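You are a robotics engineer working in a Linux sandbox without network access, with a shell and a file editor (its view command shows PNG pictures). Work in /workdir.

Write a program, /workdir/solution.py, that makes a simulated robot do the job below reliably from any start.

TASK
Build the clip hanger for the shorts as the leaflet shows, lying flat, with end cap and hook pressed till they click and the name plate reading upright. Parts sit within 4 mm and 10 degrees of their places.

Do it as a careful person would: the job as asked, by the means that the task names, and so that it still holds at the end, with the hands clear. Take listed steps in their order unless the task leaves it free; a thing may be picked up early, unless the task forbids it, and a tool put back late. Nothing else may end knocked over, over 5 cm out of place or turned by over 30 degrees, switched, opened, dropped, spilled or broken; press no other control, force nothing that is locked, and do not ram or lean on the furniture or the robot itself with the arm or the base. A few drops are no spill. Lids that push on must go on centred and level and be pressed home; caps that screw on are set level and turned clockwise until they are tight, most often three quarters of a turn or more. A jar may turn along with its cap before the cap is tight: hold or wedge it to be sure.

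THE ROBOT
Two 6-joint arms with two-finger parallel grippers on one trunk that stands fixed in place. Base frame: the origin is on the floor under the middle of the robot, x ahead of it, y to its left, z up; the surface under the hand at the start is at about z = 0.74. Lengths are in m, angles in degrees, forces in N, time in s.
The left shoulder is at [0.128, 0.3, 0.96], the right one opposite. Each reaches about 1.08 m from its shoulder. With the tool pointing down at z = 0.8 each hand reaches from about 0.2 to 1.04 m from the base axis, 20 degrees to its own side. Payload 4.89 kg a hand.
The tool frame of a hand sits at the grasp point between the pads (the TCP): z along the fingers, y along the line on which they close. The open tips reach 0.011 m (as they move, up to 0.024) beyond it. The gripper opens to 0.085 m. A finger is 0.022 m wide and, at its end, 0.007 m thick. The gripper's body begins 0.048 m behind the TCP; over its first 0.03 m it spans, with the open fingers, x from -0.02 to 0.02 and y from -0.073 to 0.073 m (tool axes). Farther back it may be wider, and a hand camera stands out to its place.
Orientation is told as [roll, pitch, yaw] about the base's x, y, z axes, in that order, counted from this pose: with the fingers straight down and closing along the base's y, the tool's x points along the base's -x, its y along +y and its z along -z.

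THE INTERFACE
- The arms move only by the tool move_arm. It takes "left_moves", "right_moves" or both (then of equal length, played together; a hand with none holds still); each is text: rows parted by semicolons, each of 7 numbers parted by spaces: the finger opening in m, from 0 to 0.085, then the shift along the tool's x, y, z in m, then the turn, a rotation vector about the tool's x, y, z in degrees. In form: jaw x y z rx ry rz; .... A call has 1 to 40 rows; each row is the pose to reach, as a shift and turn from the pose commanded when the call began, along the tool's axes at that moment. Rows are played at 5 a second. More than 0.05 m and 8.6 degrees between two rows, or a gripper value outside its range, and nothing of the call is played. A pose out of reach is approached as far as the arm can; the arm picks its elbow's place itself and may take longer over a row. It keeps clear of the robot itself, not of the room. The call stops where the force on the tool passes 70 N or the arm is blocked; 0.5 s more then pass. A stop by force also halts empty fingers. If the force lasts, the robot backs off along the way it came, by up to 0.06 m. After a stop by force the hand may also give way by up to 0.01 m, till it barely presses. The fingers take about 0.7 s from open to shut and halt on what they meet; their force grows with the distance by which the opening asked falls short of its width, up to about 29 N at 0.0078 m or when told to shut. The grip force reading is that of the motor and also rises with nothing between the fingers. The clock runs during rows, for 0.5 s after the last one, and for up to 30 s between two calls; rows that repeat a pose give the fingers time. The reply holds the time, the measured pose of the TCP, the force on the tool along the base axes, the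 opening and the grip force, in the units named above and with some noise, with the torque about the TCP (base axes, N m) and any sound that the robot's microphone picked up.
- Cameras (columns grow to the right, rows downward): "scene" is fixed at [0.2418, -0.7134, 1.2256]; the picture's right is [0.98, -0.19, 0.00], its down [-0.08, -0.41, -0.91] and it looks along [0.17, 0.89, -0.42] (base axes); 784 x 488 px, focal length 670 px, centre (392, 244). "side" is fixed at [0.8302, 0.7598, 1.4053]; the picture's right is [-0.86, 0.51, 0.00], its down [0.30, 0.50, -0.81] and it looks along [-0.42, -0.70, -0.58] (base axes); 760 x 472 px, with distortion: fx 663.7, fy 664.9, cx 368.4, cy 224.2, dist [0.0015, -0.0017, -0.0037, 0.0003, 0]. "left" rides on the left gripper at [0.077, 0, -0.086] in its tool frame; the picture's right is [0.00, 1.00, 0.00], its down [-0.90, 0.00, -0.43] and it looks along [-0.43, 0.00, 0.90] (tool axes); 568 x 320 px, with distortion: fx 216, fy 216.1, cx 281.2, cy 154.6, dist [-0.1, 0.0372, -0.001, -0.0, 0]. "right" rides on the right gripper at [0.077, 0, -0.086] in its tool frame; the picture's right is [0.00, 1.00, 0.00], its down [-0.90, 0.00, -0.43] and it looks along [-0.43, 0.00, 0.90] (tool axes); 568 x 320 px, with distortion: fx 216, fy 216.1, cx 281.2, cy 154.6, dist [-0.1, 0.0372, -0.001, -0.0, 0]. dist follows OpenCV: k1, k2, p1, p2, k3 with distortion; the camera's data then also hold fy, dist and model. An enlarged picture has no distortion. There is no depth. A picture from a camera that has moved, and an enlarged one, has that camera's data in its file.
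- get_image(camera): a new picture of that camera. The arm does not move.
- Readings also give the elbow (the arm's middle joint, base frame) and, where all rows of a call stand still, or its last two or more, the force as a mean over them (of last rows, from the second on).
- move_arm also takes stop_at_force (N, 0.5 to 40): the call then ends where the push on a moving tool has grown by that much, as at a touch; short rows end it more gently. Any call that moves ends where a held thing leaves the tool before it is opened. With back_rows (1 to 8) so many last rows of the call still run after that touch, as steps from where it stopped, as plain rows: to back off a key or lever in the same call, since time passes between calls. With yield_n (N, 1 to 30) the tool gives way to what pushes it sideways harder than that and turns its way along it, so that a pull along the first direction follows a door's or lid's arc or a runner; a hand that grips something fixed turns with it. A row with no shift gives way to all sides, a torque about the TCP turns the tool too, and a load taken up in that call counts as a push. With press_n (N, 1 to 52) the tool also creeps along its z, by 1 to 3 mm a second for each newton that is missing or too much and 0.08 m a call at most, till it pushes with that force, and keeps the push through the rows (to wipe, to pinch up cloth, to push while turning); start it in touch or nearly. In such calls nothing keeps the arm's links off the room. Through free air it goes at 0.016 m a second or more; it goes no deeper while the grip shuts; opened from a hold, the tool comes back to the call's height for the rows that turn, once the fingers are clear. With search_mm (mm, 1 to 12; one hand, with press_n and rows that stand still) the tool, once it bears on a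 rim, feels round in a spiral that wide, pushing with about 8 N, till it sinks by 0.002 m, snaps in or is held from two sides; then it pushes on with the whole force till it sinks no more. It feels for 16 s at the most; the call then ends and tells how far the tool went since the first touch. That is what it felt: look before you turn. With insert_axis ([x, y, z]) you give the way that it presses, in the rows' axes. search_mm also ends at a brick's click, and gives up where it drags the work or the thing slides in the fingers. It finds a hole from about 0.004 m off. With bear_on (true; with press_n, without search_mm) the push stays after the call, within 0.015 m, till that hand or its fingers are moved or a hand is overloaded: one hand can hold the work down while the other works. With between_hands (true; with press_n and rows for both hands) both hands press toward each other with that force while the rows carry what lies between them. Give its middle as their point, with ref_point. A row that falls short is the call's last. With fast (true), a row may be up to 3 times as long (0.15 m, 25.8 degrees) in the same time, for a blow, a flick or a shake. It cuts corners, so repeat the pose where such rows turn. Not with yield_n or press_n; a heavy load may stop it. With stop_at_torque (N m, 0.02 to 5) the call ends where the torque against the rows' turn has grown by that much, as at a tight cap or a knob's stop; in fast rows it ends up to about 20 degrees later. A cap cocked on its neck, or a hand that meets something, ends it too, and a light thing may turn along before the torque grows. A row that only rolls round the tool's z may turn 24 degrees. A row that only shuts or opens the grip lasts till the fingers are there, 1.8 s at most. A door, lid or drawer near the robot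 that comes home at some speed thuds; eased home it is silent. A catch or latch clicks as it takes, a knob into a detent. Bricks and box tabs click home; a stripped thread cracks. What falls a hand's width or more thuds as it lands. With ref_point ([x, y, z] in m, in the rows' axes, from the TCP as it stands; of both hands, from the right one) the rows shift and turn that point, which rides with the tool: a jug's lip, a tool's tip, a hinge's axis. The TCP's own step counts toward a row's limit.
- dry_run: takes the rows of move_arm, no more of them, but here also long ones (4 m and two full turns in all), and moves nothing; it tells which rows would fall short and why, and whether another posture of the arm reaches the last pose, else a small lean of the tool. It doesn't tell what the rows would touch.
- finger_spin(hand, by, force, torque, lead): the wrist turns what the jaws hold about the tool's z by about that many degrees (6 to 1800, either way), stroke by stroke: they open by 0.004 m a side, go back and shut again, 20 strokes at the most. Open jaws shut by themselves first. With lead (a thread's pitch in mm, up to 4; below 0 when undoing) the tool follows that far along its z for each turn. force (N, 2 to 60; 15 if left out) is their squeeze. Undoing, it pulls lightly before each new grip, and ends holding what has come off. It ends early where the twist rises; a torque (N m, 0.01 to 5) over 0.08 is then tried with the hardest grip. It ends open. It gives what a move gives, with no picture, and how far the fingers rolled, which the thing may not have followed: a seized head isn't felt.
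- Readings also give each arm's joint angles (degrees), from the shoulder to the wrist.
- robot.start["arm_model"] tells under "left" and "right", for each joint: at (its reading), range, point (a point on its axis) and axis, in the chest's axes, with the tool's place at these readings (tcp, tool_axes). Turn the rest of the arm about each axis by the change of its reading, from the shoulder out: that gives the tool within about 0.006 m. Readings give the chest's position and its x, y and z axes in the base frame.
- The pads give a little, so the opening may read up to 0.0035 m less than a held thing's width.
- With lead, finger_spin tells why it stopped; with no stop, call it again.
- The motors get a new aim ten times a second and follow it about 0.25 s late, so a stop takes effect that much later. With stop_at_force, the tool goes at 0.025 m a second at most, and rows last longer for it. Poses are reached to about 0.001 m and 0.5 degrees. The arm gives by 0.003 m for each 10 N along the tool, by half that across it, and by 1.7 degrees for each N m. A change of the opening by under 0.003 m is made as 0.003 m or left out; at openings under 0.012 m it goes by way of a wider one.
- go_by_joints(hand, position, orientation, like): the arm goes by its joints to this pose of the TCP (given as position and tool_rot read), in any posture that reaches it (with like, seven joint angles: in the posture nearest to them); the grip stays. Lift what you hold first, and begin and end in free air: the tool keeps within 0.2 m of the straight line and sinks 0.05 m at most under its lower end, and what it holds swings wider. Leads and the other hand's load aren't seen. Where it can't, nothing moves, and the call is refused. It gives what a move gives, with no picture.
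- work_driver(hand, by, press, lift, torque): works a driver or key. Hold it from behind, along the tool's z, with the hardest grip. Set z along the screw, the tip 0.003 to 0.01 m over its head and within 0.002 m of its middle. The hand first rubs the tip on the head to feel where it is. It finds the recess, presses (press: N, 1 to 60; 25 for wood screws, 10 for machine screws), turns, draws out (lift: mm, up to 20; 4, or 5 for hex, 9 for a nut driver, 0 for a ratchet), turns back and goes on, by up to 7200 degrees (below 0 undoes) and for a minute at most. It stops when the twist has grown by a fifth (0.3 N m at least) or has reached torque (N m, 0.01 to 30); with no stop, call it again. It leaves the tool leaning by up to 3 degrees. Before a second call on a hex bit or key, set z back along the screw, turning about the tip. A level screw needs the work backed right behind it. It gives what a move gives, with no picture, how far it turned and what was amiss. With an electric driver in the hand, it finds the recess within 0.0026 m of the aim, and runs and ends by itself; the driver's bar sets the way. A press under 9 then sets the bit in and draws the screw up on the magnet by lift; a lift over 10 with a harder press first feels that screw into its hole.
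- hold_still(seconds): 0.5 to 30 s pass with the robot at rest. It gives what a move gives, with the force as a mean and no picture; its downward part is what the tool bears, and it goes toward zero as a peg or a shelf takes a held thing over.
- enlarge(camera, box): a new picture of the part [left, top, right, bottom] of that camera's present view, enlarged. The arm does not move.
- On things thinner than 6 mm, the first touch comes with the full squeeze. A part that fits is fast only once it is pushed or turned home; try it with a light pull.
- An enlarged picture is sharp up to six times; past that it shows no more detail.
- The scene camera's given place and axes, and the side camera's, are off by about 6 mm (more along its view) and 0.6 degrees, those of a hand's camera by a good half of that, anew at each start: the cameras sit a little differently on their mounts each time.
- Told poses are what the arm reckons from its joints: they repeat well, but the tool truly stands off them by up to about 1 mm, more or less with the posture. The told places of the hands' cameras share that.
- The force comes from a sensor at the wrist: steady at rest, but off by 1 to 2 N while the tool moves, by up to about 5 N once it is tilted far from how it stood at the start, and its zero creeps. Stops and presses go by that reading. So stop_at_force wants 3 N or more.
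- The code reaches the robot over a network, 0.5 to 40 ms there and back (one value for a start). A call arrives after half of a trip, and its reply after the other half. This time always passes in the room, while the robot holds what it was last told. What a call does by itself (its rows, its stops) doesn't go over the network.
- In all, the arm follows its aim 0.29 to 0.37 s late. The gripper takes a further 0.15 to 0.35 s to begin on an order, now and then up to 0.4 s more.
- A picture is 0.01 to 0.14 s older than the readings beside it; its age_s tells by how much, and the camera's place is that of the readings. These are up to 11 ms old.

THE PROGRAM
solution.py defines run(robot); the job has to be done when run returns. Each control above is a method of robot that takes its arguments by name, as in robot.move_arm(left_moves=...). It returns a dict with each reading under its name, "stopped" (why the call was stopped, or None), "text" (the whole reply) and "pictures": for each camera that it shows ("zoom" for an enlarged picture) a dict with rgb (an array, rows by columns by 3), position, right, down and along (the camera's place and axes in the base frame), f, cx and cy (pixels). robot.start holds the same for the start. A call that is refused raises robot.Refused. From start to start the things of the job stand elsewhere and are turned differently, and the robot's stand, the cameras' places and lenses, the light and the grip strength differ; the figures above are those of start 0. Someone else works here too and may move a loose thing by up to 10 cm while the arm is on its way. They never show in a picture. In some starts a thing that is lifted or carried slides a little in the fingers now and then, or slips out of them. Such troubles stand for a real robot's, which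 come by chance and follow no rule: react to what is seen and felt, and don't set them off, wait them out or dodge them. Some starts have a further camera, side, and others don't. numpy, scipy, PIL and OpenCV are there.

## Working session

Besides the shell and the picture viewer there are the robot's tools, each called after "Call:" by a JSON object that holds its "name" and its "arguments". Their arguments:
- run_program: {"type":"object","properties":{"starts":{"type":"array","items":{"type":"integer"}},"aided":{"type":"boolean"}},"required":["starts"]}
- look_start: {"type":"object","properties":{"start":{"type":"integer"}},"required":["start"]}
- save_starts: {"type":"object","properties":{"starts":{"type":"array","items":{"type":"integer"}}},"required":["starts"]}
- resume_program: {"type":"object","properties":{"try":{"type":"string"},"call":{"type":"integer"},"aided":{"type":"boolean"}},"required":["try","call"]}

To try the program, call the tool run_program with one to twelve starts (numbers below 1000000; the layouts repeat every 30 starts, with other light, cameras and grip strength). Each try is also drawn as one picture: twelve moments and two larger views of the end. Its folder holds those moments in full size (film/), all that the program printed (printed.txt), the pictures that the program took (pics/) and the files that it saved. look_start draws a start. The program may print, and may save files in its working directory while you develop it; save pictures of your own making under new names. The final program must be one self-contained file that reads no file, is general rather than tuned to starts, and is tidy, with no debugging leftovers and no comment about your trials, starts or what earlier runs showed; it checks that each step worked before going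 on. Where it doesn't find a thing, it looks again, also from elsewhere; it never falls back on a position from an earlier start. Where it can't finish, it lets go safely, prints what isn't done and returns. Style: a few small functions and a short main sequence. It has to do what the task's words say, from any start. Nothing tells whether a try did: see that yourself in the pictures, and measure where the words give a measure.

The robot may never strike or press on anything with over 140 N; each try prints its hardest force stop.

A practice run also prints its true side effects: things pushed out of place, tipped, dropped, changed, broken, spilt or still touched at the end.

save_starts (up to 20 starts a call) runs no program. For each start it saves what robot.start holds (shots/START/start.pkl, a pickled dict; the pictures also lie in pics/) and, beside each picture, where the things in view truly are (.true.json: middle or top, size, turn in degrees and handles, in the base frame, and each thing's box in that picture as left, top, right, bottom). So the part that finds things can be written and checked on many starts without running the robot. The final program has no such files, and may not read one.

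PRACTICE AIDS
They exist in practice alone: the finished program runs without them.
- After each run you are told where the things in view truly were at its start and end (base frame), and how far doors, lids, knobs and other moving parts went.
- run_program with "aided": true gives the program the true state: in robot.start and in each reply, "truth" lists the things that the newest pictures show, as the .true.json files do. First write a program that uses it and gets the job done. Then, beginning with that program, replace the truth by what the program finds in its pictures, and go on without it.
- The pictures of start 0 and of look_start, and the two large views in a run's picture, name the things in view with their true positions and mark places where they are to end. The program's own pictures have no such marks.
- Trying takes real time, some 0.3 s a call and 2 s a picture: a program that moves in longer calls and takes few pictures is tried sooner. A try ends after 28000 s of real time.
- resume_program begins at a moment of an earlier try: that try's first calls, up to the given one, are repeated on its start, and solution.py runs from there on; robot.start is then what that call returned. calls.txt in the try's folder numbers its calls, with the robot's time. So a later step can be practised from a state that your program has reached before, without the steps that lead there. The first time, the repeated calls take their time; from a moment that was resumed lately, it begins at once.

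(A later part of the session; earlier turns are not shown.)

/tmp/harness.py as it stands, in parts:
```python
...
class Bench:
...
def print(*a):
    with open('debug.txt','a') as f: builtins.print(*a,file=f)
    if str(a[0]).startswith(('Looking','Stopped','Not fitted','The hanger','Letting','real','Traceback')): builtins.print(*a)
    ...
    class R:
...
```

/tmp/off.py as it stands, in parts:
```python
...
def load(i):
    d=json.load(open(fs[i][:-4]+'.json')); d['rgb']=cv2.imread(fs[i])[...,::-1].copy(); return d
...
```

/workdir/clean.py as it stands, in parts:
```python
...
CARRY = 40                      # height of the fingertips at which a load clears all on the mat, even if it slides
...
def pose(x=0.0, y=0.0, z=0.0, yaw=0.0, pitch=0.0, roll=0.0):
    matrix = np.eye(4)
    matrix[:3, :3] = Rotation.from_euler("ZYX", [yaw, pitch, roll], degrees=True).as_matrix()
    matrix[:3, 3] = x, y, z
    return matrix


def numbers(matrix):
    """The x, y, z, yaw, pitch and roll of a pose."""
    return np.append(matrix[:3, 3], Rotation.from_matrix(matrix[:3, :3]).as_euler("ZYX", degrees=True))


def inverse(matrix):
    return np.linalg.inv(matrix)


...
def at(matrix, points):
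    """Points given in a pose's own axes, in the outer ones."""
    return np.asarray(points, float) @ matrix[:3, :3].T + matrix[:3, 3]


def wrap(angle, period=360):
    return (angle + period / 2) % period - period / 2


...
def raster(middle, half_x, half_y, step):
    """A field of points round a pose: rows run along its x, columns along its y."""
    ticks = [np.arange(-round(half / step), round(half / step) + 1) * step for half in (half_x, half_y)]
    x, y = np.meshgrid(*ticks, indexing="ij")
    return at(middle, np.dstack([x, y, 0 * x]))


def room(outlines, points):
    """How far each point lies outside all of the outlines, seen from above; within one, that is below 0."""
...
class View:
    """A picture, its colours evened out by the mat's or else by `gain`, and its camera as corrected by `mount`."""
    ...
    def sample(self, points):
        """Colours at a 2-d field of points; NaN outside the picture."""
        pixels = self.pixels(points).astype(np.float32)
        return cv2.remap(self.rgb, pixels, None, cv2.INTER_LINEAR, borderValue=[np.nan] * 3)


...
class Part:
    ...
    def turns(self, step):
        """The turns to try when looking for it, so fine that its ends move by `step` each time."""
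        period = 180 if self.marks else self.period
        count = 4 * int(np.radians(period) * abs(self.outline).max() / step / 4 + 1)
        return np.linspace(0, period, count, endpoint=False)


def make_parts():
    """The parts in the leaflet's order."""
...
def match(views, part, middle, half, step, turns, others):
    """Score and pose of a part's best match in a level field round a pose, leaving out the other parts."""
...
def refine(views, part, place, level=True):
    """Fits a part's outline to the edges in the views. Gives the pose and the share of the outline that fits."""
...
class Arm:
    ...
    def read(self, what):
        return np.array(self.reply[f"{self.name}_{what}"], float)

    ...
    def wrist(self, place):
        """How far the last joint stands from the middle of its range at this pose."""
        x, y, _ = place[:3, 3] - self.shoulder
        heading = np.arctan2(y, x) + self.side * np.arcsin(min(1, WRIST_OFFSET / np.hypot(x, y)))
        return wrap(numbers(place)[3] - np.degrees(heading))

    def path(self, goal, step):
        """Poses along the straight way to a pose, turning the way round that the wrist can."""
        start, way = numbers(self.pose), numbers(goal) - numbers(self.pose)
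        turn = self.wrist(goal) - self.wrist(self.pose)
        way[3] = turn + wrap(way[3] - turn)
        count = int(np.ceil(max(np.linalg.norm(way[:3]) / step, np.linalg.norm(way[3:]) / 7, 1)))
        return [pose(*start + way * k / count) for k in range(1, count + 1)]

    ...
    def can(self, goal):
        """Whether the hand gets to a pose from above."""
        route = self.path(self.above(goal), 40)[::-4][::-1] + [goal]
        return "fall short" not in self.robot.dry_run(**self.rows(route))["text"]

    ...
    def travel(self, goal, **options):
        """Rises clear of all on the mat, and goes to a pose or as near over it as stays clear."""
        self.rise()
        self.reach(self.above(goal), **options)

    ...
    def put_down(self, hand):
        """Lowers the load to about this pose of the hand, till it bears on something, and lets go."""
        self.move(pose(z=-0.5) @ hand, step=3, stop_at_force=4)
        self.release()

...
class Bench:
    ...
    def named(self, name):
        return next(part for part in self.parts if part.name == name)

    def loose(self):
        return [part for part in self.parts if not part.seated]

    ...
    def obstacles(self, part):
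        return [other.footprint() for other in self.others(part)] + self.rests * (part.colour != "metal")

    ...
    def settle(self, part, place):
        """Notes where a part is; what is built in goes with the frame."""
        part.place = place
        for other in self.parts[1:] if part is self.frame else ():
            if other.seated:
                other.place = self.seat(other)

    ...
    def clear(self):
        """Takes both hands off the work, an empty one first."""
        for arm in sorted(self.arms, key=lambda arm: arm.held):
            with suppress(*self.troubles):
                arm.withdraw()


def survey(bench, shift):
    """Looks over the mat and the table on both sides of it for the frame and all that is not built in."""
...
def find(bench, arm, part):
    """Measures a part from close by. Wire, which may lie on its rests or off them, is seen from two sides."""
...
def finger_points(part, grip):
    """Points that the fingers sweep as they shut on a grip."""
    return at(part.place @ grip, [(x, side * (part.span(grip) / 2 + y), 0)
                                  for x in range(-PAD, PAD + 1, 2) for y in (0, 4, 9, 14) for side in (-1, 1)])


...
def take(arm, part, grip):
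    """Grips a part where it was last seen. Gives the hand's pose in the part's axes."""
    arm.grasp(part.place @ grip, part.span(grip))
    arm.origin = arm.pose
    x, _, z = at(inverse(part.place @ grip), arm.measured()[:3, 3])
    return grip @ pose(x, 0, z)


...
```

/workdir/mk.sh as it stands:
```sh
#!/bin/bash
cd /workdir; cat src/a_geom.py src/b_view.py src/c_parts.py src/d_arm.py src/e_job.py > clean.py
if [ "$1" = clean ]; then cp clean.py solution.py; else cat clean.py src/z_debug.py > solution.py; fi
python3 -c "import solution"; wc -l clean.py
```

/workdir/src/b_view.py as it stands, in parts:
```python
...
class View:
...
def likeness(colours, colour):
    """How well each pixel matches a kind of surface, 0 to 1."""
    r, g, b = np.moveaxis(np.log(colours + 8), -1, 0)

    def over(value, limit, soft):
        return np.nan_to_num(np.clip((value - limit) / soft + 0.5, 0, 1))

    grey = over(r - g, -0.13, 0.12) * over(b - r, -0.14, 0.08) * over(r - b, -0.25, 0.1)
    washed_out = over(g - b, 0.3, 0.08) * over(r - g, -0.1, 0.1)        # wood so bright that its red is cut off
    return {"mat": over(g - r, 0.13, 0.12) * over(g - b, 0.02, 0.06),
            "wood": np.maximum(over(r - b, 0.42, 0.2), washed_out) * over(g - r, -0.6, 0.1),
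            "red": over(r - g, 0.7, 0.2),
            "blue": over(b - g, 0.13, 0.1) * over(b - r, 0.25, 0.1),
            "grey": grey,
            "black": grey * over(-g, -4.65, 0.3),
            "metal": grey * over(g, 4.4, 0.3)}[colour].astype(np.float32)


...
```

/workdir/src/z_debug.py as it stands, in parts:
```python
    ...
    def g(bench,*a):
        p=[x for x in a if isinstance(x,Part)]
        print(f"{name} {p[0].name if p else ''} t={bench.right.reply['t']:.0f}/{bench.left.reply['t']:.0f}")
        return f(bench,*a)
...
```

View /tmp/a.png

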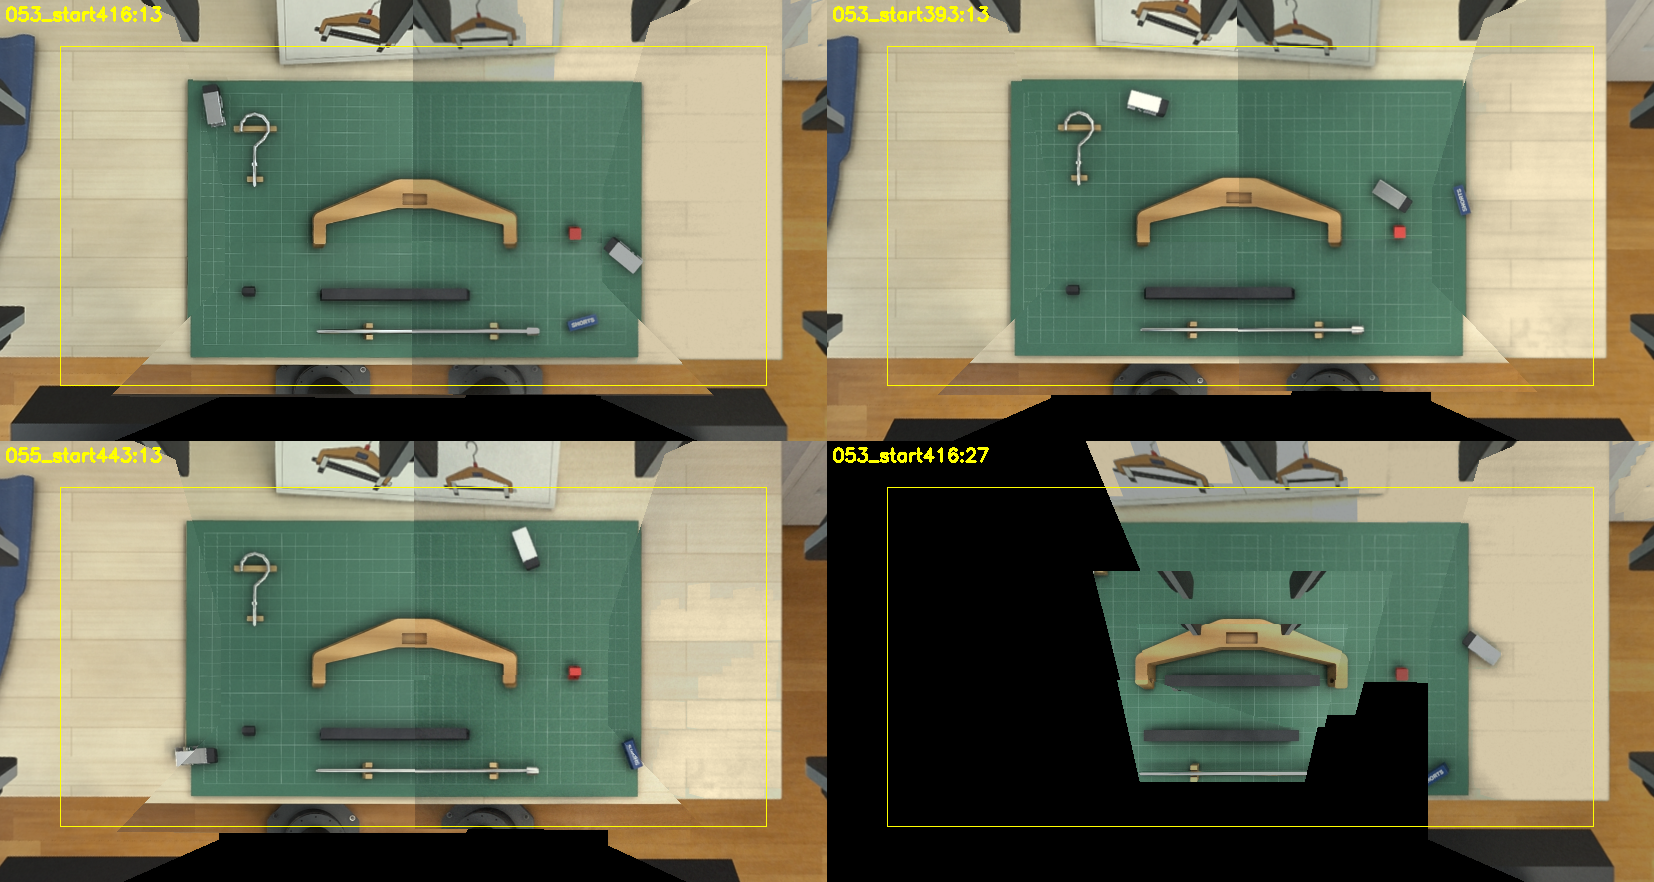

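```bash
cd /workdir; cat > /tmp/false.py <<'E'
import pickle,sys,glob,numpy as np,copy
sys.path.insert(0,'/workdir')
from clean import *
np.set_printoptions(suppress=True,precision=0,linewidth=200)
for a in sys.argv[1:]:
    run,i=a.split(':'); i=int(i)
    L=pickle.load(open(f'runs/{run}/log.pkl','rb'))
    views=[View(p,m) for p,m in L['pics'][i:i+6]]
    mat=L['finds'][0][6]
    parts=make_parts(); done=[]
    print(a)
    for part in sorted(parts,key=lambda p:-np.ptp(p.outline)):
        s,pl=match(views,part,mat@pose(6,0,part.rise),(254,530),2,part.turns(4),done); part.place=pl; done.append(part)
        print(f'  {part.name} {s:.2f}',at(inverse(mat),pl[:3,3])[:2],end='')
    print()
    for part in parts:
        if part.name in('left clip','end cap','cube','name plate','hook'):
            s,pl=match(views,part,mat@pose(6,0,part.rise),(254,530),2,part.turns(4),done)
            print(f'  FALSE {part.name} {s:.2f}',at(inverse(mat),pl[:3,3])[:2],end='')
    print()
E
python /tmp/false.py 053_start416:13 053_start393:13 055_start443:13 055_start430:13 055_start421:13; grep -n survey runs/053_start416/debug.txt | head -30
```

```text
053_start416:13
  rod 0.88 [-166.  -18.]  frame 0.93 [12. -2.]  sleeve 0.93 [-112.   28.]  hook 0.84 [104. 238.]  right clip 0.93 [168. 298.]  left clip 0.92 [ -52. -318.]  name plate 0.64 [-154. -252.]  end cap 0.68 [-106.  248.]  cube 0.72 [ -18. -240.]
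  FALSE left clip 0.55 [ 218. -142.]  FALSE end cap 0.25 [204. 306.]  FALSE cube 0.00 [-232. -514.]  FALSE hook 0.16 [ 208. -328.]  FALSE name plate 0.00 [-220. -514.]
053_start393:13
  rod 0.91 [-164.  -14.]  frame 0.92 [14.  2.]  sleeve 0.93 [-110.   30.]  hook 0.84 [106. 242.]  right clip 0.92 [  36. -228.]  left clip 0.87 [172. 140.]  name plate 0.59 [  30. -332.]  end cap 0.70 [-104.  252.]  cube 0.71 [ -18. -238.]
  FALSE left clip 0.31 [ 240. -172.]  FALSE end cap 0.14 [-224.  -96.]  FALSE cube 0.01 [ -32. -234.]  FALSE hook 0.19 [210. 116.]  FALSE name plate 0.00 [-220. -514.]
055_start443:13
  rod 0.92 [-164.  -18.]  frame 0.90 [16. -2.]  sleeve 0.92 [-110.   28.]  hook 0.82 [106. 238.]  right clip 0.96 [ 166. -170.]  left clip 0.69 [-142.  326.]  name plate 0.62 [-138. -328.]  end cap 0.68 [-104.  248.]  cube 0.68 [ -18. -240.]
  FALSE left clip 0.34 [ 238. -182.]  FALSE end cap 0.13 [-224. -158.]  FALSE cube 0.01 [ -12. -240.]  FALSE hook 0.16 [ 210. -326.]  FALSE name plate 0.05 [-138. -316.]
055_start430:13
  rod 0.90 [-176.  -14.]  frame 0.91 [4. 2.]  sleeve 0.90 [-122.   32.]  hook 0.78 [ 94. 242.]  right clip 0.93 [ -18. -182.]  left clip 0.86 [-112.  360.]  name plate 0.70 [  64. -210.]  end cap 0.70 [-116.  252.]  cube 0.33 [ -28. -238.]
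  FALSE left clip 0.33 [ 244. -194.]  FALSE end cap 0.16 [-236. -178.]  FALSE cube 0.06 [ -34. -236.]  FALSE hook 0.15 [198.  64.]  FALSE name plate 0.00 [-220. -514.]
055_start421:13
  rod 0.88 [-172.  -10.]  frame 0.91 [8. 6.]  sleeve 0.93 [-118.   34.]  hook 0.84 [100. 246.]  right clip 0.94 [-52. 336.]  left clip 0.93 [ -92. -350.]  name plate 0.68 [  54. -306.]  end cap 0.66 [-112.  256.]  cube 0.72 [ -24. -234.]
  FALSE left clip 0.36 [ 238. -152.]  FALSE end cap 0.12 [-232. -166.]  FALSE cube 0.10 [ -40. -232.]  FALSE hook 0.13 [ 202. -324.]  FALSE name plate 0.00 [  58. -308.]
3:survey  t=46/30
4:   survey frame 0.93 [440.  -20.    0.1]
5:   survey rod 0.92 [262.  -36.2  90.1]
6:   survey sleeve 0.94 [316.    9.9  90.1]
7:   survey hook 0.84 [533.8 220.1   0.1]
8:   survey right clip 0.92 [ 597.7  280.2 -172.4]
9:   survey left clip 0.87 [ 376.3 -334.1 -127.4]
10:   survey name plate 0.63 [ 274.3 -270.2  -71.9]
11:   survey end cap 0.68 [321.7 229.9 -67.4]
12:   survey cube 0.73 [ 412.2 -258.    90.1]
33:survey  t=137/181
34:   survey frame 0.92 [440.  -20.    0.1]
35:   survey rod 0.86 [262.  -36.2  90.1]
36:   survey sleeve 0.92 [316.    9.9  90.1]
37:   survey hook 0.80 [533.8 220.1   0.1]
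38:   survey right clip 0.95 [ 503.6  364.1 -142.4]
39:   survey left clip 0.68 [ 448.4 -380.  -127.4]
40:   survey name plate 0.66 [ 256.3 -306.2  -53.9]
41:   survey end cap 0.79 [243.7 309.8 112.6]
42:   survey cube 0.14 [ 414.2 -258.    90.1]
```

```bash
cd /workdir; grep -h "survey cube" runs/0[45]*/debug.txt | awk '{print $3}' | sort -n | head -30 | tr '\n' ' '; echo; grep -h "survey cube" runs/0[45]*/debug.txt | wc -l; for p in "cube" "name plate" "end cap" "hook" "rod" "sleeve" "frame" "right clip" "left clip"; do echo "$p"; grep -h "find $p" runs/05[0-5]*/debug.txt | sed 's/.* sc \([-0-9.]*\) .*/\1/' | sort -n | awk '{a[NR]=$1} END{for(i=1;i<=20;i++) printf "%s ",a[int(i*NR/100)+1]; print "| n",NR, "median",a[int(NR/2)]}'; done
cat > /tmp/cubecol.py <<'E'
import pickle,sys,glob,numpy as np
sys.path.insert(0,'/workdir')
from clean import *
np.set_printoptions(suppress=True,precision=2,linewidth=200)
rows=[]
for r in sorted(glob.glob('runs/05[2-5]_start*'))+glob.glob('runs/04[46]_start[23][04]7')+glob.glob('runs/036_start184'):
    try: L=pickle.load(open(r+'/log.pkl','rb'))
    except Exception: continue
    for f in L['finds']:
        name,arm,n0,n1,before,place,mat,t,seated,oth=f
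        if name!='cube' or t is None or np.linalg.norm(np.array(t['centre'])*1000-place[:3,3])>3: continue
        idx=[n0]+([13,14,15,16,17,18] if not seated else [])
        for i in idx:
            v=View(*L['pics'][i]); c=v.sample(raster(place@pose(z=8),4,4,1)).reshape(-1,3)
            if np.isnan(c).any(): continue
            m=np.median(c,0); l=np.log(m+8)
            if l[0]-l[1]>0.1: rows.append((l[0]-l[1],l[1]-l[2],r[5:],i,m))
rows.sort(key=lambda x:x[0]); print(len(rows))
for x in rows[:25]: print(f'{x[0]:.2f} {x[1]:.2f}',*x[2:])
print(np.percentile([x[1] for x in rows],[0,1,5,50,95,99,100]))
E
python /tmp/cubecol.py
```

```text
-0.00 0.00 0.00 0.00 0.00 0.00 0.00 0.00 0.00 0.00 0.00 0.00 0.00 0.00 0.00 0.00 0.00 0.00 0.00 0.00 0.00 0.00 0.00 0.00 0.00 0.00 0.00 0.00 0.00 0.00 
500
cube
0.00 0.81 0.86 0.86 0.87 0.88 0.88 0.89 0.89 0.89 0.89 0.90 0.90 0.90 0.90 0.91 0.91 0.91 0.91 0.91 | n 179 median 0.93
name plate
0.69 0.73 0.74 0.75 0.75 0.75 0.75 0.76 0.76 0.76 0.76 0.76 0.76 0.76 0.76 0.77 0.77 0.77 0.77 0.77 | n 157 median 0.79
end cap
0.00 0.01 0.01 0.02 0.04 0.14 0.16 0.62 0.63 0.63 0.64 0.64 0.64 0.65 0.79 0.90 0.91 0.91 0.91 0.91 | n 91 median 0.95
hook
0.82 0.82 0.83 0.83 0.84 0.84 0.85 0.85 0.85 0.85 0.85 0.85 0.85 0.85 0.85 0.86 0.86 0.86 0.86 0.86 | n 44 median 0.89
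rod
0.76 0.76 0.81 0.81 0.84 0.84 0.85 0.85 0.86 0.86 0.86 0.86 0.86 0.86 0.86 0.86 0.86 0.86 0.86 0.87 | n 45 median 0.90
sleeve
0.87 0.87 0.87 0.88 0.88 0.88 0.88 0.88 0.88 0.88 0.89 0.89 0.89 0.89 0.89 0.89 0.89 0.89 0.89 0.89 | n 165 median 0.93
frame
0.78 0.82 0.83 0.84 0.84 0.85 0.85 0.85 0.85 0.85 0.85 0.85 0.86 0.86 0.86 0.86 0.86 0.86 0.86 0.86 | n 589 median 0.91
right clip
0.04 0.08 0.17 0.32 0.34 0.47 0.66 0.80 0.84 0.87 0.93 0.94 0.94 0.95 0.95 0.95 0.96 0.96 0.96 0.96 | n 242 median 0.97
left clip
0.00 0.02 0.14 0.17 0.27 0.28 0.28 0.28 0.32 0.47 0.52 0.55 0.92 0.95 0.95 0.95 0.96 0.96 0.96 0.96 | n 223 median 0.97
201
0.46 0.04 053_start416 16 [168.86 103.75  99.85]
0.69 0.03 055_start430 16 [218.36 105.17 101.44]
0.75 0.02 052_start393 15 [211.98  96.1   93.82]
0.76 0.02 053_start393 16 [215.59  96.42  94.38]
0.77 0.05 046_start307 15 [203.42  90.17  85.21]
0.78 0.01 044_start247 15 [205.37  89.68  88.41]
0.78 0.06 053_start416 53 [161.71  69.51  65.29]
0.79 0.07 053_start416 17 [181.68  78.4   72.81]
0.79 0.08 044_start247 16 [207.73  90.18  82.22]
0.79 0.01 053_start390 16 [242.05 105.72 104.44]
0.80 0.04 053_start397 16 [220.07  94.67  91.12]
0.81 0.03 055_start443 16 [225.74  96.21  93.12]
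0.81 0.04 055_start440 16 [227.5   96.77  92.89]
0.81 0.03 053_start412 16 [231.37  98.16  95.29]
0.82 0.02 052_start412 15 [229.93  97.24  95.  ]
0.85 0.06 052_start391 15 [214.23  87.15  81.92]
0.85 0.05 053_start391 16 [212.7   86.22  81.45]
0.86 0.06 052_start416 71 [176.73  70.43  66.13]
0.86 0.03 055_start447 16 [226.19  90.92  88.44]
0.86 0.04 055_start423 16 [224.51  90.11  86.55]
0.88 0.04 053_start418 16 [238.64  94.62  90.27]
0.88 0.02 055_start448 16 [249.08  98.48  96.39]
0.90 0.05 055_start421 16 [240.47  93.52  88.85]
0.90 0.05 055_start424 16 [228.09  88.09  82.98]
0.90 0.04 055_start435 16 [218.06  83.59  79.77]
[0.01 0.02 0.03 0.06 0.07 0.08 0.08]
```

```bash
cd /workdir; grep -c "survey cube -\?0\.[012]" runs/0[45]*/debug.txt | grep -v ":0"; cp clean.py /tmp/clean_old.py; python - <<'E'
p='src/b_view.py'; s=open(p).read()
s=s.replace('''"red": over(r - g, 0.7, 0.2),''','''"red": over(r - g, 0.45, 0.3) * over(b - g, -0.2, 0.1),''')
open(p,'w').write(s)
E
./mk.sh; cat > /tmp/cubeev.py <<'E'
import pickle,sys,glob,numpy as np
sys.path.insert(0,'/workdir'); sys.path.insert(0,'/tmp')
import clean, clean_old
from multiprocessing import Pool
np.set_printoptions(suppress=True,precision=2,linewidth=200)
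def job(r):
    try: L=pickle.load(open(r+'/log.pkl','rb'))
    except Exception: return []
    rows=[]
    for f in L['finds']:
        name,arm,n0,n1,before,place,mat,t,seated,oth=f
        if name!='cube' or t is None or np.linalg.norm(np.array(t['centre'])*1000-place[:3,3])>3: continue
        row=[seated]
        for C in (clean_old,clean):
            P={p.name:p for p in C.make_parts()}
            others=[]
            for n,pl in oth: P[n].place=pl; others.append(P[n])
            v=[C.View(*L['pics'][n0])]; spot=C.pose(*before[:2,3],place[2,3])
            s,pl=C.match(v,P['cube'],spot,(32,32),0.5,P['cube'].turns(1.5),others); pl,sh=C.refine(v,P['cube'],pl)
            row+=[s,sh,*(pl[:2,3]-1000*np.array(t['centre'][:2])),C.wrap(C.numbers(pl)[3]-t['yaw'],90)]
        rows.append(row)
    return rows
with Pool(8) as p: R=np.array([x for rows in p.map(job,sorted(glob.glob('runs/05[2-5]_start*'))+glob.glob('runs/04[46]_start[23][04]7')) for x in rows],float)
for seated in (0,1):
    A=R[R[:,0]==seated]; print('seated',seated,len(A))
    for k in (1,6): print('  min',A[:,k:k+5].min(0),'mean',A[:,k:k+5].mean(0),'sd',A[:,k:k+5].std(0))
    print('  diff max',abs(A[:,3:6]-A[:,8:11]).max(0))
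E
python /tmp/cubeev.py; python /tmp/false.py 053_start416:13 053_start393:13 055_start443:13 055_start430:13 055_start421:13 | grep -o "\(FALSE \)\?cube [-0-9.]* [^]]*]"
```

```text
runs/042_start219/debug.txt:1
runs/042_start225/debug.txt:2
runs/042_start227/debug.txt:1
runs/043_start214/debug.txt:2
runs/043_start216/debug.txt:1
runs/043_start220/debug.txt:1
runs/043_start221/debug.txt:1
runs/043_start223/debug.txt:1
runs/043_start225/debug.txt:1
runs/044_start247/debug.txt:2
runs/044_start258/debug.txt:1
runs/045_start270/debug.txt:1
runs/045_start276/debug.txt:1
runs/045_start280/debug.txt:1
runs/045_start283/debug.txt:2
runs/045_start285/debug.txt:1
runs/045_start286/debug.txt:1
runs/046_start285/debug.txt:1
runs/046_start301/debug.txt:1
runs/046_start304/debug.txt:1
runs/046_start305/debug.txt:1
runs/046_start307/debug.txt:1
runs/046_start309/debug.txt:1
runs/046_start315/debug.txt:1
runs/046_start334/debug.txt:1
runs/046_start345/debug.txt:1
runs/047_start332/debug.txt:1
runs/047_start335/debug.txt:1
runs/047_start338/debug.txt:1
runs/048_start367/debug.txt:1
runs/048_start369/debug.txt:1
runs/051_start26/debug.txt:1
runs/051_start27/debug.txt:1
runs/052_start412/debug.txt:1
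runs/052_start416/debug.txt:4
runs/053_start416/debug.txt:1
1026 clean.py
seated 0 73
  min [ 0.77  1.   -0.68 -1.37 -0.4 ] mean [0.93 1.   0.1  0.15 0.02] sd [0.02 0.   0.44 0.43 0.18]
  min [ 0.94  1.   -0.68 -1.37 -0.4 ] mean [0.96 1.   0.1  0.15 0.02] sd [0.01 0.   0.44 0.43 0.17]
  diff max [0.02 0.02 0.13]
seated 1 68
  min [ 0.86  1.   -1.12 -0.81 -0.62] mean [ 0.92  1.    0.12  0.14 -0.09] sd [0.03 0.   0.5  0.47 0.3 ]
  min [ 0.88  1.   -1.12 -0.81 -0.62] mean [ 0.95  1.    0.12  0.14 -0.09] sd [0.03 0.   0.5  0.47 0.3 ]
  diff max [0.05 0.02 0.15]
cube 0.85 [ -18. -240.]
FALSE cube 0.06 [ -36. -240.]
cube 0.75 [ -18. -238.]
FALSE cube 0.08 [ -32. -234.]
cube 0.70 [ -14. -240.]
FALSE cube 0.27 [ -28. -240.]
cube 0.73 [ -28. -238.]
FALSE cube 0.09 [ -34. -236.]
cube 0.76 [ -24. -234.]
FALSE cube 0.14 [ -38. -234.]
```

```bash
cd /workdir; for r in 051_start26 051_start27 052_start412 048_start367; do echo == $r; grep -n -B12 -A12 "survey cube -\?0\.[012]" runs/$r/debug.txt | cut -c1-170; done
```

```text
== 051_start26
74-      t322 left [399.3 142.  748.9  90.1   0.   -0. ] err [ 2.2  -0.25 -0.1  -0.48 -0.4   0.1 ] F [ 0.8  8.7 -0.5] T [0.11 0.08 0.  ] w 15.5  
75-      t323 left [399.3 140.  748.9  90.1   0.   -0. ] err [ 2.54  0.25 -0.4  -0.48 -0.5   0.1 ] F [ 0.6  9.6 -0.3] T [ 0.33  0.1  -0.04] w 15.5 snap 
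76-      t325 left [399.3 144.  748.9  90.1   0.   -0. ] err [ 0.11  0.15 -0.1  -0.48 -0.2   0.1 ] F [ 0.   1.6 -1.8] T [ 0.18  0.02 -0.04] w 15.5  
77-set_in cube t=330/328
78-  find frame (right) pic 38 sc 0.83 ag 1.00 [439.6 -22.4 754.3   0.4  -0.    0. ] 0.86 | true [440. -22. 754.] yaw -90.0 tilt 90 z [746. 762.] | seat err 
79-  find cube (right) pic 39 sc 0.00 ag 1.00 [ 469.4 -275.9  754.3  171.     0.     0. ] 0.00 | true [ 438. -230.  754.] yaw -75.0 tilt 90 z [746. 762.] | seat err 
80-Looking again: the cube is not where it was
81-survey  t=343/333
82-   survey frame 0.77 [442.  -22.    1.6]
83-   survey hook 0.83 [531.6 220.2   0.1]
84-   survey name plate 0.70 [ 274.4 -272.2  -71.9]
85-   survey cube 0.71 [ 436.3 -230.    90.1]
86:   survey cube 0.00 [ 476.4 -267.9    0. ]
87-  find frame (right) pic 44 sc 0.85 ag 1.00 [439.6 -22.4 754.3   0.3  -0.    0. ] 0.86 | true [440. -22. 754.] yaw -90.0 tilt 90 z [746. 762.] | seat err 
88-set_in cube t=362/351
89-  find frame (right) pic 45 sc 0.85 ag 1.00 [439.4 -22.5 754.3   0.4  -0.    0. ] 0.85 | true [440. -22. 754.] yaw -90.0 tilt 90 z [746. 762.] | seat err 
90-  find cube (right) pic 46 sc 0.93 ag 1.00 [ 437.9 -229.5  754.3  105.2   -0.     0. ] 1.00 | true [ 438. -230.  754.] yaw -75.0 tilt 90 z [746. 762.] | seat err 
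91-      t378 right [ 442.2 -228.3  749.3   15.2    0.     0. ] err [ 0.2   0.56 -0.58  0.08  0.1  -0.1 ] F [ 0.4  0.8 -0.1] T [-0.1   0.06  0.02] w 25.5  
92-      t380 right [ 442.2 -228.3  749.3   15.2    0.     0. ] err [ 0.2   0.56 -0.58  0.08  0.1  -0.1 ] F [0.6 0.4 0. ] T [-0.05  0.08  0.03] w 16.0  
93-      t388 right [503.6 -22.1 755.7   0.4  -0.    0. ] err [ 0.11 -0.12  0.5  -0.07 -0.1   0.3 ] F [0.4 0.3 0.3] T [-0.05  0.08  0.02] w 16.0  
94-      t389 right [503.6 -22.1 748.2   0.4  -0.    0. ] err [-0.25 -0.5   0.5  -0.07  0.3   0.1 ] F [0.  0.  1.6] T [-0.03  0.04  0.  ] w 16.0  
95-  find cube (right) pic 48 sc 0.84 ag 1.00 [499.  -22.3 754.3  90.8   0.    0. ] 1.00 | true [499. -22. 754.] yaw -89.0 tilt 90 z [746. 762.] | seat err [ 0.1 -0.2  0.
96-press_hook hook t=398/351
97-  find frame (left) pic 50 sc 0.81 ag 1.00 [439.8 -22.8 753.5   0.3  -0.   -0. ] 0.85 | true [440. -22. 754.] yaw -90.0 tilt 90 z [746. 762.] | seat err 
98-  find cube (left) pic 51 sc 0.81 ag 1.00 [499.  -22.1 753.5  90.5   0.    0. ] 1.00 | true [499. -22. 754.] yaw -89.0 tilt 90 z [746. 762.] | seat err [-0.3  0.5  0.3
== 051_start27
76-      t322 left [450.2 188.8 748.5  90.    0.   -0. ] err [ 4.27  0.47 -0.9   0.05 -0.8   0.3 ] F [-0.3 12.  -0.7] T [ 0.14 -0.01  0.  ] w 15.2  
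77-      t323 left [450.2 186.8 748.5  90.    0.   -0. ] err [ 4.97  0.37 -0.3   0.05 -0.8   0.3 ] F [-0.5 15.2 -0.7] T [ 0.11 -0.09 -0.02] w 15.2 snap 
78-      t325 left [450.2 194.8 748.5  90.    0.   -0. ] err [ 0.56  0.27 -0.8  -0.05 -0.3   0.3 ] F [-0.2  0.6 -0.5] T [ 0.1  -0.02 -0.02] w 15.2  
79-set_in cube t=330/328
80-  find frame (right) pic 38 sc 0.93 ag 1.00 [489.2  28.2 753.1  -0.   -0.   -0. ] 0.92 | true [490.  28. 754.] yaw -90.0 tilt 90 z [746. 762.] | seat err 
81-  find cube (right) pic 39 sc 0.00 ag 1.00 [ 513.8 -221.9  753.1  171.     0.     0. ] 0.00 | true [ 575. -243.  754.] yaw -93.0 tilt 90 z [746. 762.] | seat err 
82-Looking again: the cube is not where it was
83-survey  t=343/334
84-   survey frame 0.86 [492.   24.   -1.4]
85-   survey hook 0.86 [583.7 270.1   0.1]
86-   survey name plate 0.65 [ 620.2 -143.8   36.1]
87-   survey cube 0.84 [ 574.3 -241.9   90.1]
88:   survey cube 0.00 [ 520.3 -213.9    0. ]
89-  find frame (right) pic 44 sc 0.94 ag 1.00 [489.   28.2 753.1  -0.1  -0.   -0. ] 0.96 | true [490.  28. 754.] yaw -90.0 tilt 90 z [746. 762.] | seat err 
90-set_in cube t=363/351
91-  find frame (right) pic 45 sc 0.95 ag 1.00 [489.2  28.  753.1  -0.   -0.   -0. ] 0.87 | true [490.  28. 754.] yaw -90.0 tilt 90 z [746. 762.] | seat err 
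92-  find cube (right) pic 46 sc 0.93 ag 1.00 [ 574.6 -242.   753.1   87.5    0.    -0. ] 1.00 | true [ 575. -243.  754.] yaw -93.0 tilt 90 z [746. 762.] | seat err 
93-      t378 right [ 579.1 -242.2  748.1   -2.5   -0.    -0. ] err [-0.03  0.16 -0.63 -0.25 -0.1   0.1 ] F [-0.4  0.1 -0.1] T [ 0.   -0.06  0.03] w 26.5  
94-      t380 right [ 579.1 -242.2  748.1   -2.5   -0.    -0. ] err [-0.04  0.26 -0.73 -0.25 -0.1   0.1 ] F [-0.2  0.  -0.3] T [ 0.   -0.01  0.03] w 16.0  
95-      t388 right [553.1  28.  754.4  -0.   -0.   -0. ] err [-0.89 -0.06 -0.5   0.24 -0.1   0.1 ] F [-0.1 -0.1  0.1] T [ 0.02 -0.03  0.02] w 16.0  
96-      t390 right [553.1  28.  746.9  -0.   -0.   -0. ] err [-0.54 -0.23  0.4  -0.26  0.   -0.3 ] F [0.4 0.3 1.5] T [-0.06 -0.03  0.01] w 16.0  
97-  find cube (right) pic 48 sc 0.91 ag 1.00 [548.1  27.7 753.1  89.6   0.    0. ] 1.00 | true [549.  27. 754.] yaw -90.0 tilt 90 z [746. 762.] | seat err [-0.6 -0.3 -0.
98-press_hook hook t=398/351
99-  find frame (left) pic 50 sc 0.94 ag 1.00 [489.9  28.1 753.9  -0.1  -0.   -0. ] 0.92 | true [490.  28. 754.] yaw -90.0 tilt 90 z [746. 762.] | seat err 
100-  find cube (left) pic 51 sc 0.93 ag 1.00 [549.1  27.7 753.9  89.6  -0.    0. ] 1.00 | true [549.  27. 754.] yaw -90.0 tilt 90 z [746. 762.] | seat err [-0.3 -0.3 -0.
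== 052_start412
147-      t581 left [449.4 244.5 748.9  90.1   0.   -0. ] err [ 0.45  0.12 -0.5   0.18 -0.    0.  ] F [ 0.3 -0.2 -1.1] T [0.04 0.06 0.04] w 15.1  
148-set_in cube t=586/584
149-  find frame (right) pic 63 sc 0.92 ag 1.00 [490.3  78.  754.5   0.1  -0.    0. ] 0.97 | true [490.  78. 754.] yaw -90.0 tilt 90 z [746. 762.] | seat err 
150-  find cube (right) pic 64 sc 0.92 ag 1.00 [ 530.4 -164.3  754.5   90.1   -0.    -0. ] 1.00 | true [ 530. -164.  754.] yaw -90.0 tilt 90 z [746. 762.] | seat err 
151-      t607 right [ 534.9 -164.3  749.5    0.1   -0.     0. ] err [ 0.37 -0.03 -0.4  -0.11 -0.2  -0.3 ] F [-0.2  0.4  0.4] T [-0.08 -0.04  0.05] w 25.7  
152-      t608 right [ 534.9 -164.3  749.5    0.1   -0.     0. ] err [ 0.26 -0.05 -0.4  -0.11  0.3  -0.1 ] F [-0.5  0.8  0.3] T [-0.12 -0.09  0.06] w 15.9  
153-Looking again: the right hand lost its load
154-survey  t=614/589
155-   survey frame 0.87 [492.   78.    0.1]
156-   survey hook 0.84 [581.5 320.2   0.1]
157-   survey name plate 0.15 [ 301.  -364.4  126.1]
158-   survey cube 0.80 [ 532.5 -139.9   90.1]
159:   survey cube 0.00 [ 524.4 -170.3    0.1]
160-  find frame (right) pic 70 sc 0.96 ag 1.00 [490.3  78.  754.5   0.1  -0.    0. ] 0.97 | true [490.  78. 754.] yaw -90.0 tilt 90 z [746. 762.] | seat err 
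161-set_in cube t=637/621
162-  find frame (right) pic 71 sc 0.94 ag 1.00 [490.5  77.8 754.5   0.1  -0.    0. ] 0.97 | true [490.  78. 754.] yaw -90.0 tilt 90 z [746. 762.] | seat err 
163-  find cube (right) pic 72 sc 0.94 ag 1.00 [ 532.8 -138.9  754.5   90.    -0.    -0. ] 1.00 | true [ 532. -139.  754.] yaw -90.0 tilt 90 z [746. 762.] | seat err 
164-      t653 right [ 537.3 -138.9  749.5    0.    -0.     0. ] err [-0.11  0.22 -0.4   0.08 -0.1   0.2 ] F [-0.3  0.4  0.6] T [-0.06 -0.05  0.06] w 25.9  
165-      t654 right [ 537.3 -138.9  749.5    0.    -0.     0. ] err [-0.11  0.22 -0.4   0.08 -0.1   0.2 ] F [-0.4  0.4  0.5] T [-0.06 -0.06  0.06] w 15.9  
166-      t662 right [554.4  77.9 756.1   0.1  -0.    0. ] err [-0.29  0.29 -0.5  -0.11  0.   -0.  ] F [-0.6  0.2  0.5] T [-0.05 -0.08  0.04] w 15.9  
167-      t663 right [554.4  77.9 748.6   0.1  -0.    0. ] err [-0.29  0.19  0.3  -0.11  0.   -0.  ] F [-0.4  0.2  0.4] T [-0.03 -0.04  0.05] w 15.9  
168-  find cube (right) pic 74 sc 0.94 ag 1.00 [549.6  78.  754.5  90.    0.   -0. ] 1.00 | true [549.  78. 754.] yaw -90.0 tilt 90 z [746. 762.] | seat err [-0.4  0.1 -0
169-press_hook hook t=672/621
170-  find frame (left) pic 76 sc 0.94 ag 1.00 [489.9  77.8 753.6   0.1  -0.   -0. ] 0.95 | true [490.  78. 754.] yaw -90.0 tilt 90 z [746. 762.] | seat err 
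171-  find cube (left) pic 77 sc 0.94 ag 1.00 [549.3  78.4 753.6  90.    0.    0. ] 1.00 | true [549.  78. 754.] yaw -90.0 tilt 90 z [746. 762.] | seat err [-0.1  0.4 -0.
== 048_start367
41-      t182 left [372.8 152.8 747.7   0.1  -0.   -0. ] err [ 0.05  0.17  2.9   0.09 -0.2   0.  ] F [ 0.4 -0.1  0. ] T [0.   0.07 0.  ] w 22.0  stopped in row 4 (left ha
42-  find left clip (left) pic 27 sc 0.97 ag 0.73 [389.1 153.4 753.3   0.3  -0.    0. ] 0.96 | true [390. 153. 754.] yaw -90.0 tilt 0 z [746. 762.] | seat err [0.2 0.5 0.
43-lay_aside cube t=156/186
44-  find cube (right) pic 28 sc 0.00 ag 1.00 [ 394.3 -222.   753.4  171.     0.     0. ] 0.00 | true [ 354. -249.  754.] yaw -80.0 tilt 90 z [746. 762.] | seat err 
45-Looking again: the cube is not where it was
46-survey  t=196/190
47-   survey frame 0.78 [442.   30.   -0.1]
48-   survey rod 0.90 [262.   14.2  89.9]
49-   survey hook 0.87 [532.2 269.9  -0.1]
50-   survey name plate 0.67 [ 351.8 -167.9   98.9]
51-   survey end cap 0.73 [320.2 280.1 112.4]
52-   survey cube 0.85 [ 331.7 -261.9  112.4]
53:   survey cube 0.00 [ 413.8 -214.    89.9]
54-thread rod t=209/204
55-  find frame (right) pic 33 sc 0.96 ag 1.00 [439.7  30.  753.4   0.   -0.   -0. ] 0.94 | true [440.  30. 754.] yaw -90.0 tilt 90 z [746. 762.] | seat err 
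56-  find sleeve (right) pic 34 sc 0.89 ag 1.00 [399.5  31.3 753.4  89.8  -0.    0. ] 0.96 | true [400.  30. 754.] yaw -180.0 tilt 90 z [746. 762.] | seat err [ 1.3  0.1 
57-  find right clip (right) pic 35 sc 0.97 ag 0.76 [389.  -93.2 753.4   0.3  -0.    0. ] 0.94 | true [389. -93. 754.] yaw -90.0 tilt 0 z [746. 762.] | seat err [-0.6 -0.
58-  find left clip (right) pic 36 sc 0.97 ag 0.76 [389.9 153.1 753.4   0.3  -0.    0. ] 0.96 | true [390. 153. 754.] yaw -90.0 tilt 0 z [746. 762.] | seat err [0.2 0.2 0
59-  find rod (right) pic 37 sc 0.88 ag 0.89 [262.   10.5 758.4  90.1   0.    0. ] 0.86 [262.   11.  758.8  90.    0.1   0. ] 0.86 | true [262.  11. 759.] yaw -180.0 tilt
60-      t236 right [262.  -36.5 752.9  90.1   0.    0. ] err [-0.09  0.07  0.36  0.15 -0.1   0.1 ] F [-1.  -0.2 -0.1] T [ 0.04 -0.14  0.02] w 22.0  
61-      t238 right [262.  -36.5 752.9  90.1   0.    0. ] err [-0.09  0.07  0.46  0.15 -0.1   0.1 ] F [-0.8  0.3 -0.3] T [-0.02 -0.11 -0.02] w 5.6  
62-      t246 left [419.7 174.  785.3   0.   -0.   -0. ] err [-0.34  0.66 -0.61 -0.    0.2   0.1 ] F [ 0.5  0.2 -0.2] T [-0.03  0.08  0.01] w 0.0  
63-      t248 left [419.7 174.  764.4   0.   -0.   -0. ] err [ 0.16 -0.24 -0.44 -0.    0.2   0.1 ] F [ 0.3 -0.1  0.3] T [0.01 0.05 0.03] w 0.0  
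64-      t250 left [419.7 173.9 764.3   0.    0.1   0. ] err [ 0.26 -0.27 -2.21 -0.    0.04  0.07] F [-2.6  1.1 11.6] T [ 0.07  0.06 -0.02] w 0.0  
65-      t254 right [ 399.7 -345.6  748.4   90.     0.    -0. ] err [-0.43  0.38  0.2  -0.2   0.1   0.  ] F [-0.6 -0.3 -1. ] T [ 0.05 -0.07  0.01] w 5.6  
```

```bash
cd /workdir; cat > src/t_far.py <<'E'

# ---- practice harness: first puts loose parts far off the mat
_build=build
def build(bench):
    rng=np.random.default_rng(int(bench.left.robot.start['pictures']['scene']['rgb'].sum()))
    survey(bench,0)
    mat=bench.right.mat
    for name,side in (('name plate',-1),('right clip',-1),('cube',-1),('left clip',1),('end cap',1)):
        part=bench.named(name); arm=bench.right if side<0 else bench.left
        try:
            find(bench,arm,part)
            for _ in range(60):
                spot=pose(max(400,mat[0,3]-150)+rng.uniform(0,220),mat[1,3]+side*rng.uniform(390,480),arm.mat[2,3]+part.rise-6,rng.uniform(0,360))
                grips=[pose(z=3-part.rise)]
                if room(bench.obstacles(part),spot[:3,3])<55: continue
                grips=[g@pose(yaw=f) for g in grips for f in (0,180)]
                grips=[g for g in grips if max(abs(arm.wrist(spot@g)),abs(arm.wrist(part.place@g)))<165 and room(bench.obstacles(part),finger_points(part,g)).min()>2 and arm.can(spot@g) and arm.can(part.place@g)]
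                if grips:
                    hand=spot@take(arm,part,grips[0]); arm.travel(pose(z=CARRY)@hand); arm.put_down(hand); bench.settle(part,spot)
                    builtins.print('placed',name,np.round(numbers(spot)[:4])); print('PLACED',name,numbers(spot))
                    break
        except bench.troubles as e:
            builtins.print('harness',name,e); bench.clear()
    bench.clear()
    for part in bench.loose(): part.place=None
    _build(bench)
E
./mk.sh; cat clean.py src/z_debug.py src/t_far.py > solution.py; python -c "import ast;ast.parse(open('solution.py').read())"; sed -n 1,30p src/b_view.py
```

```text
1026 clean.py

# ---------------------------------------------------------------- pictures

class View:
    """A picture, its colours evened out by the mat's or else by `gain`, and its camera as corrected by `mount`."""

    def __init__(self, picture, mount=np.eye(4), gain=1):
        self.focal, self.centre = picture["f"], np.array([picture["cx"], picture["cy"]])
        self.told = pose(*1000 * np.array(picture["position"]))
        axes = np.transpose([picture[axis] for axis in ("right", "down", "along")])
        self.told[:3, :3] = Rotation.from_matrix(axes).as_matrix()
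        self.correct(mount)
        r, g, b = np.moveaxis(rgb := np.float32(picture["rgb"]), -1, 0)
        green = (g > 1.15 * r + 3) & (g > b)
        self.gain = MAT_RGB / np.median(rgb[green], axis=0) if green.mean() > 0.03 else gain
        self.rgb = np.float32(rgb * self.gain)
        # what is burnt out and wider than any part is the table: it gets its tint back, so as not to pass for grey
        patch = np.ones([int(30 * self.focal / (self.eye[2] - TABLE)) | 1] * 2)
        burnt = cv2.morphologyEx(np.uint8((r > 240) & (b > 205)), cv2.MORPH_OPEN, patch) > 0
        self.rgb[burnt] = self.rgb[burnt][:, 2:] * TABLE_TINT

    def correct(self, mount):
        self.camera = self.told @ mount
        self.eye = self.camera[:3, 3]
        return self

    def pixels(self, points):
        rays = (points - self.eye) @ self.camera[:3, :3]
        return self.centre + self.focal * rays[..., :2] / rays[..., 2:]
```

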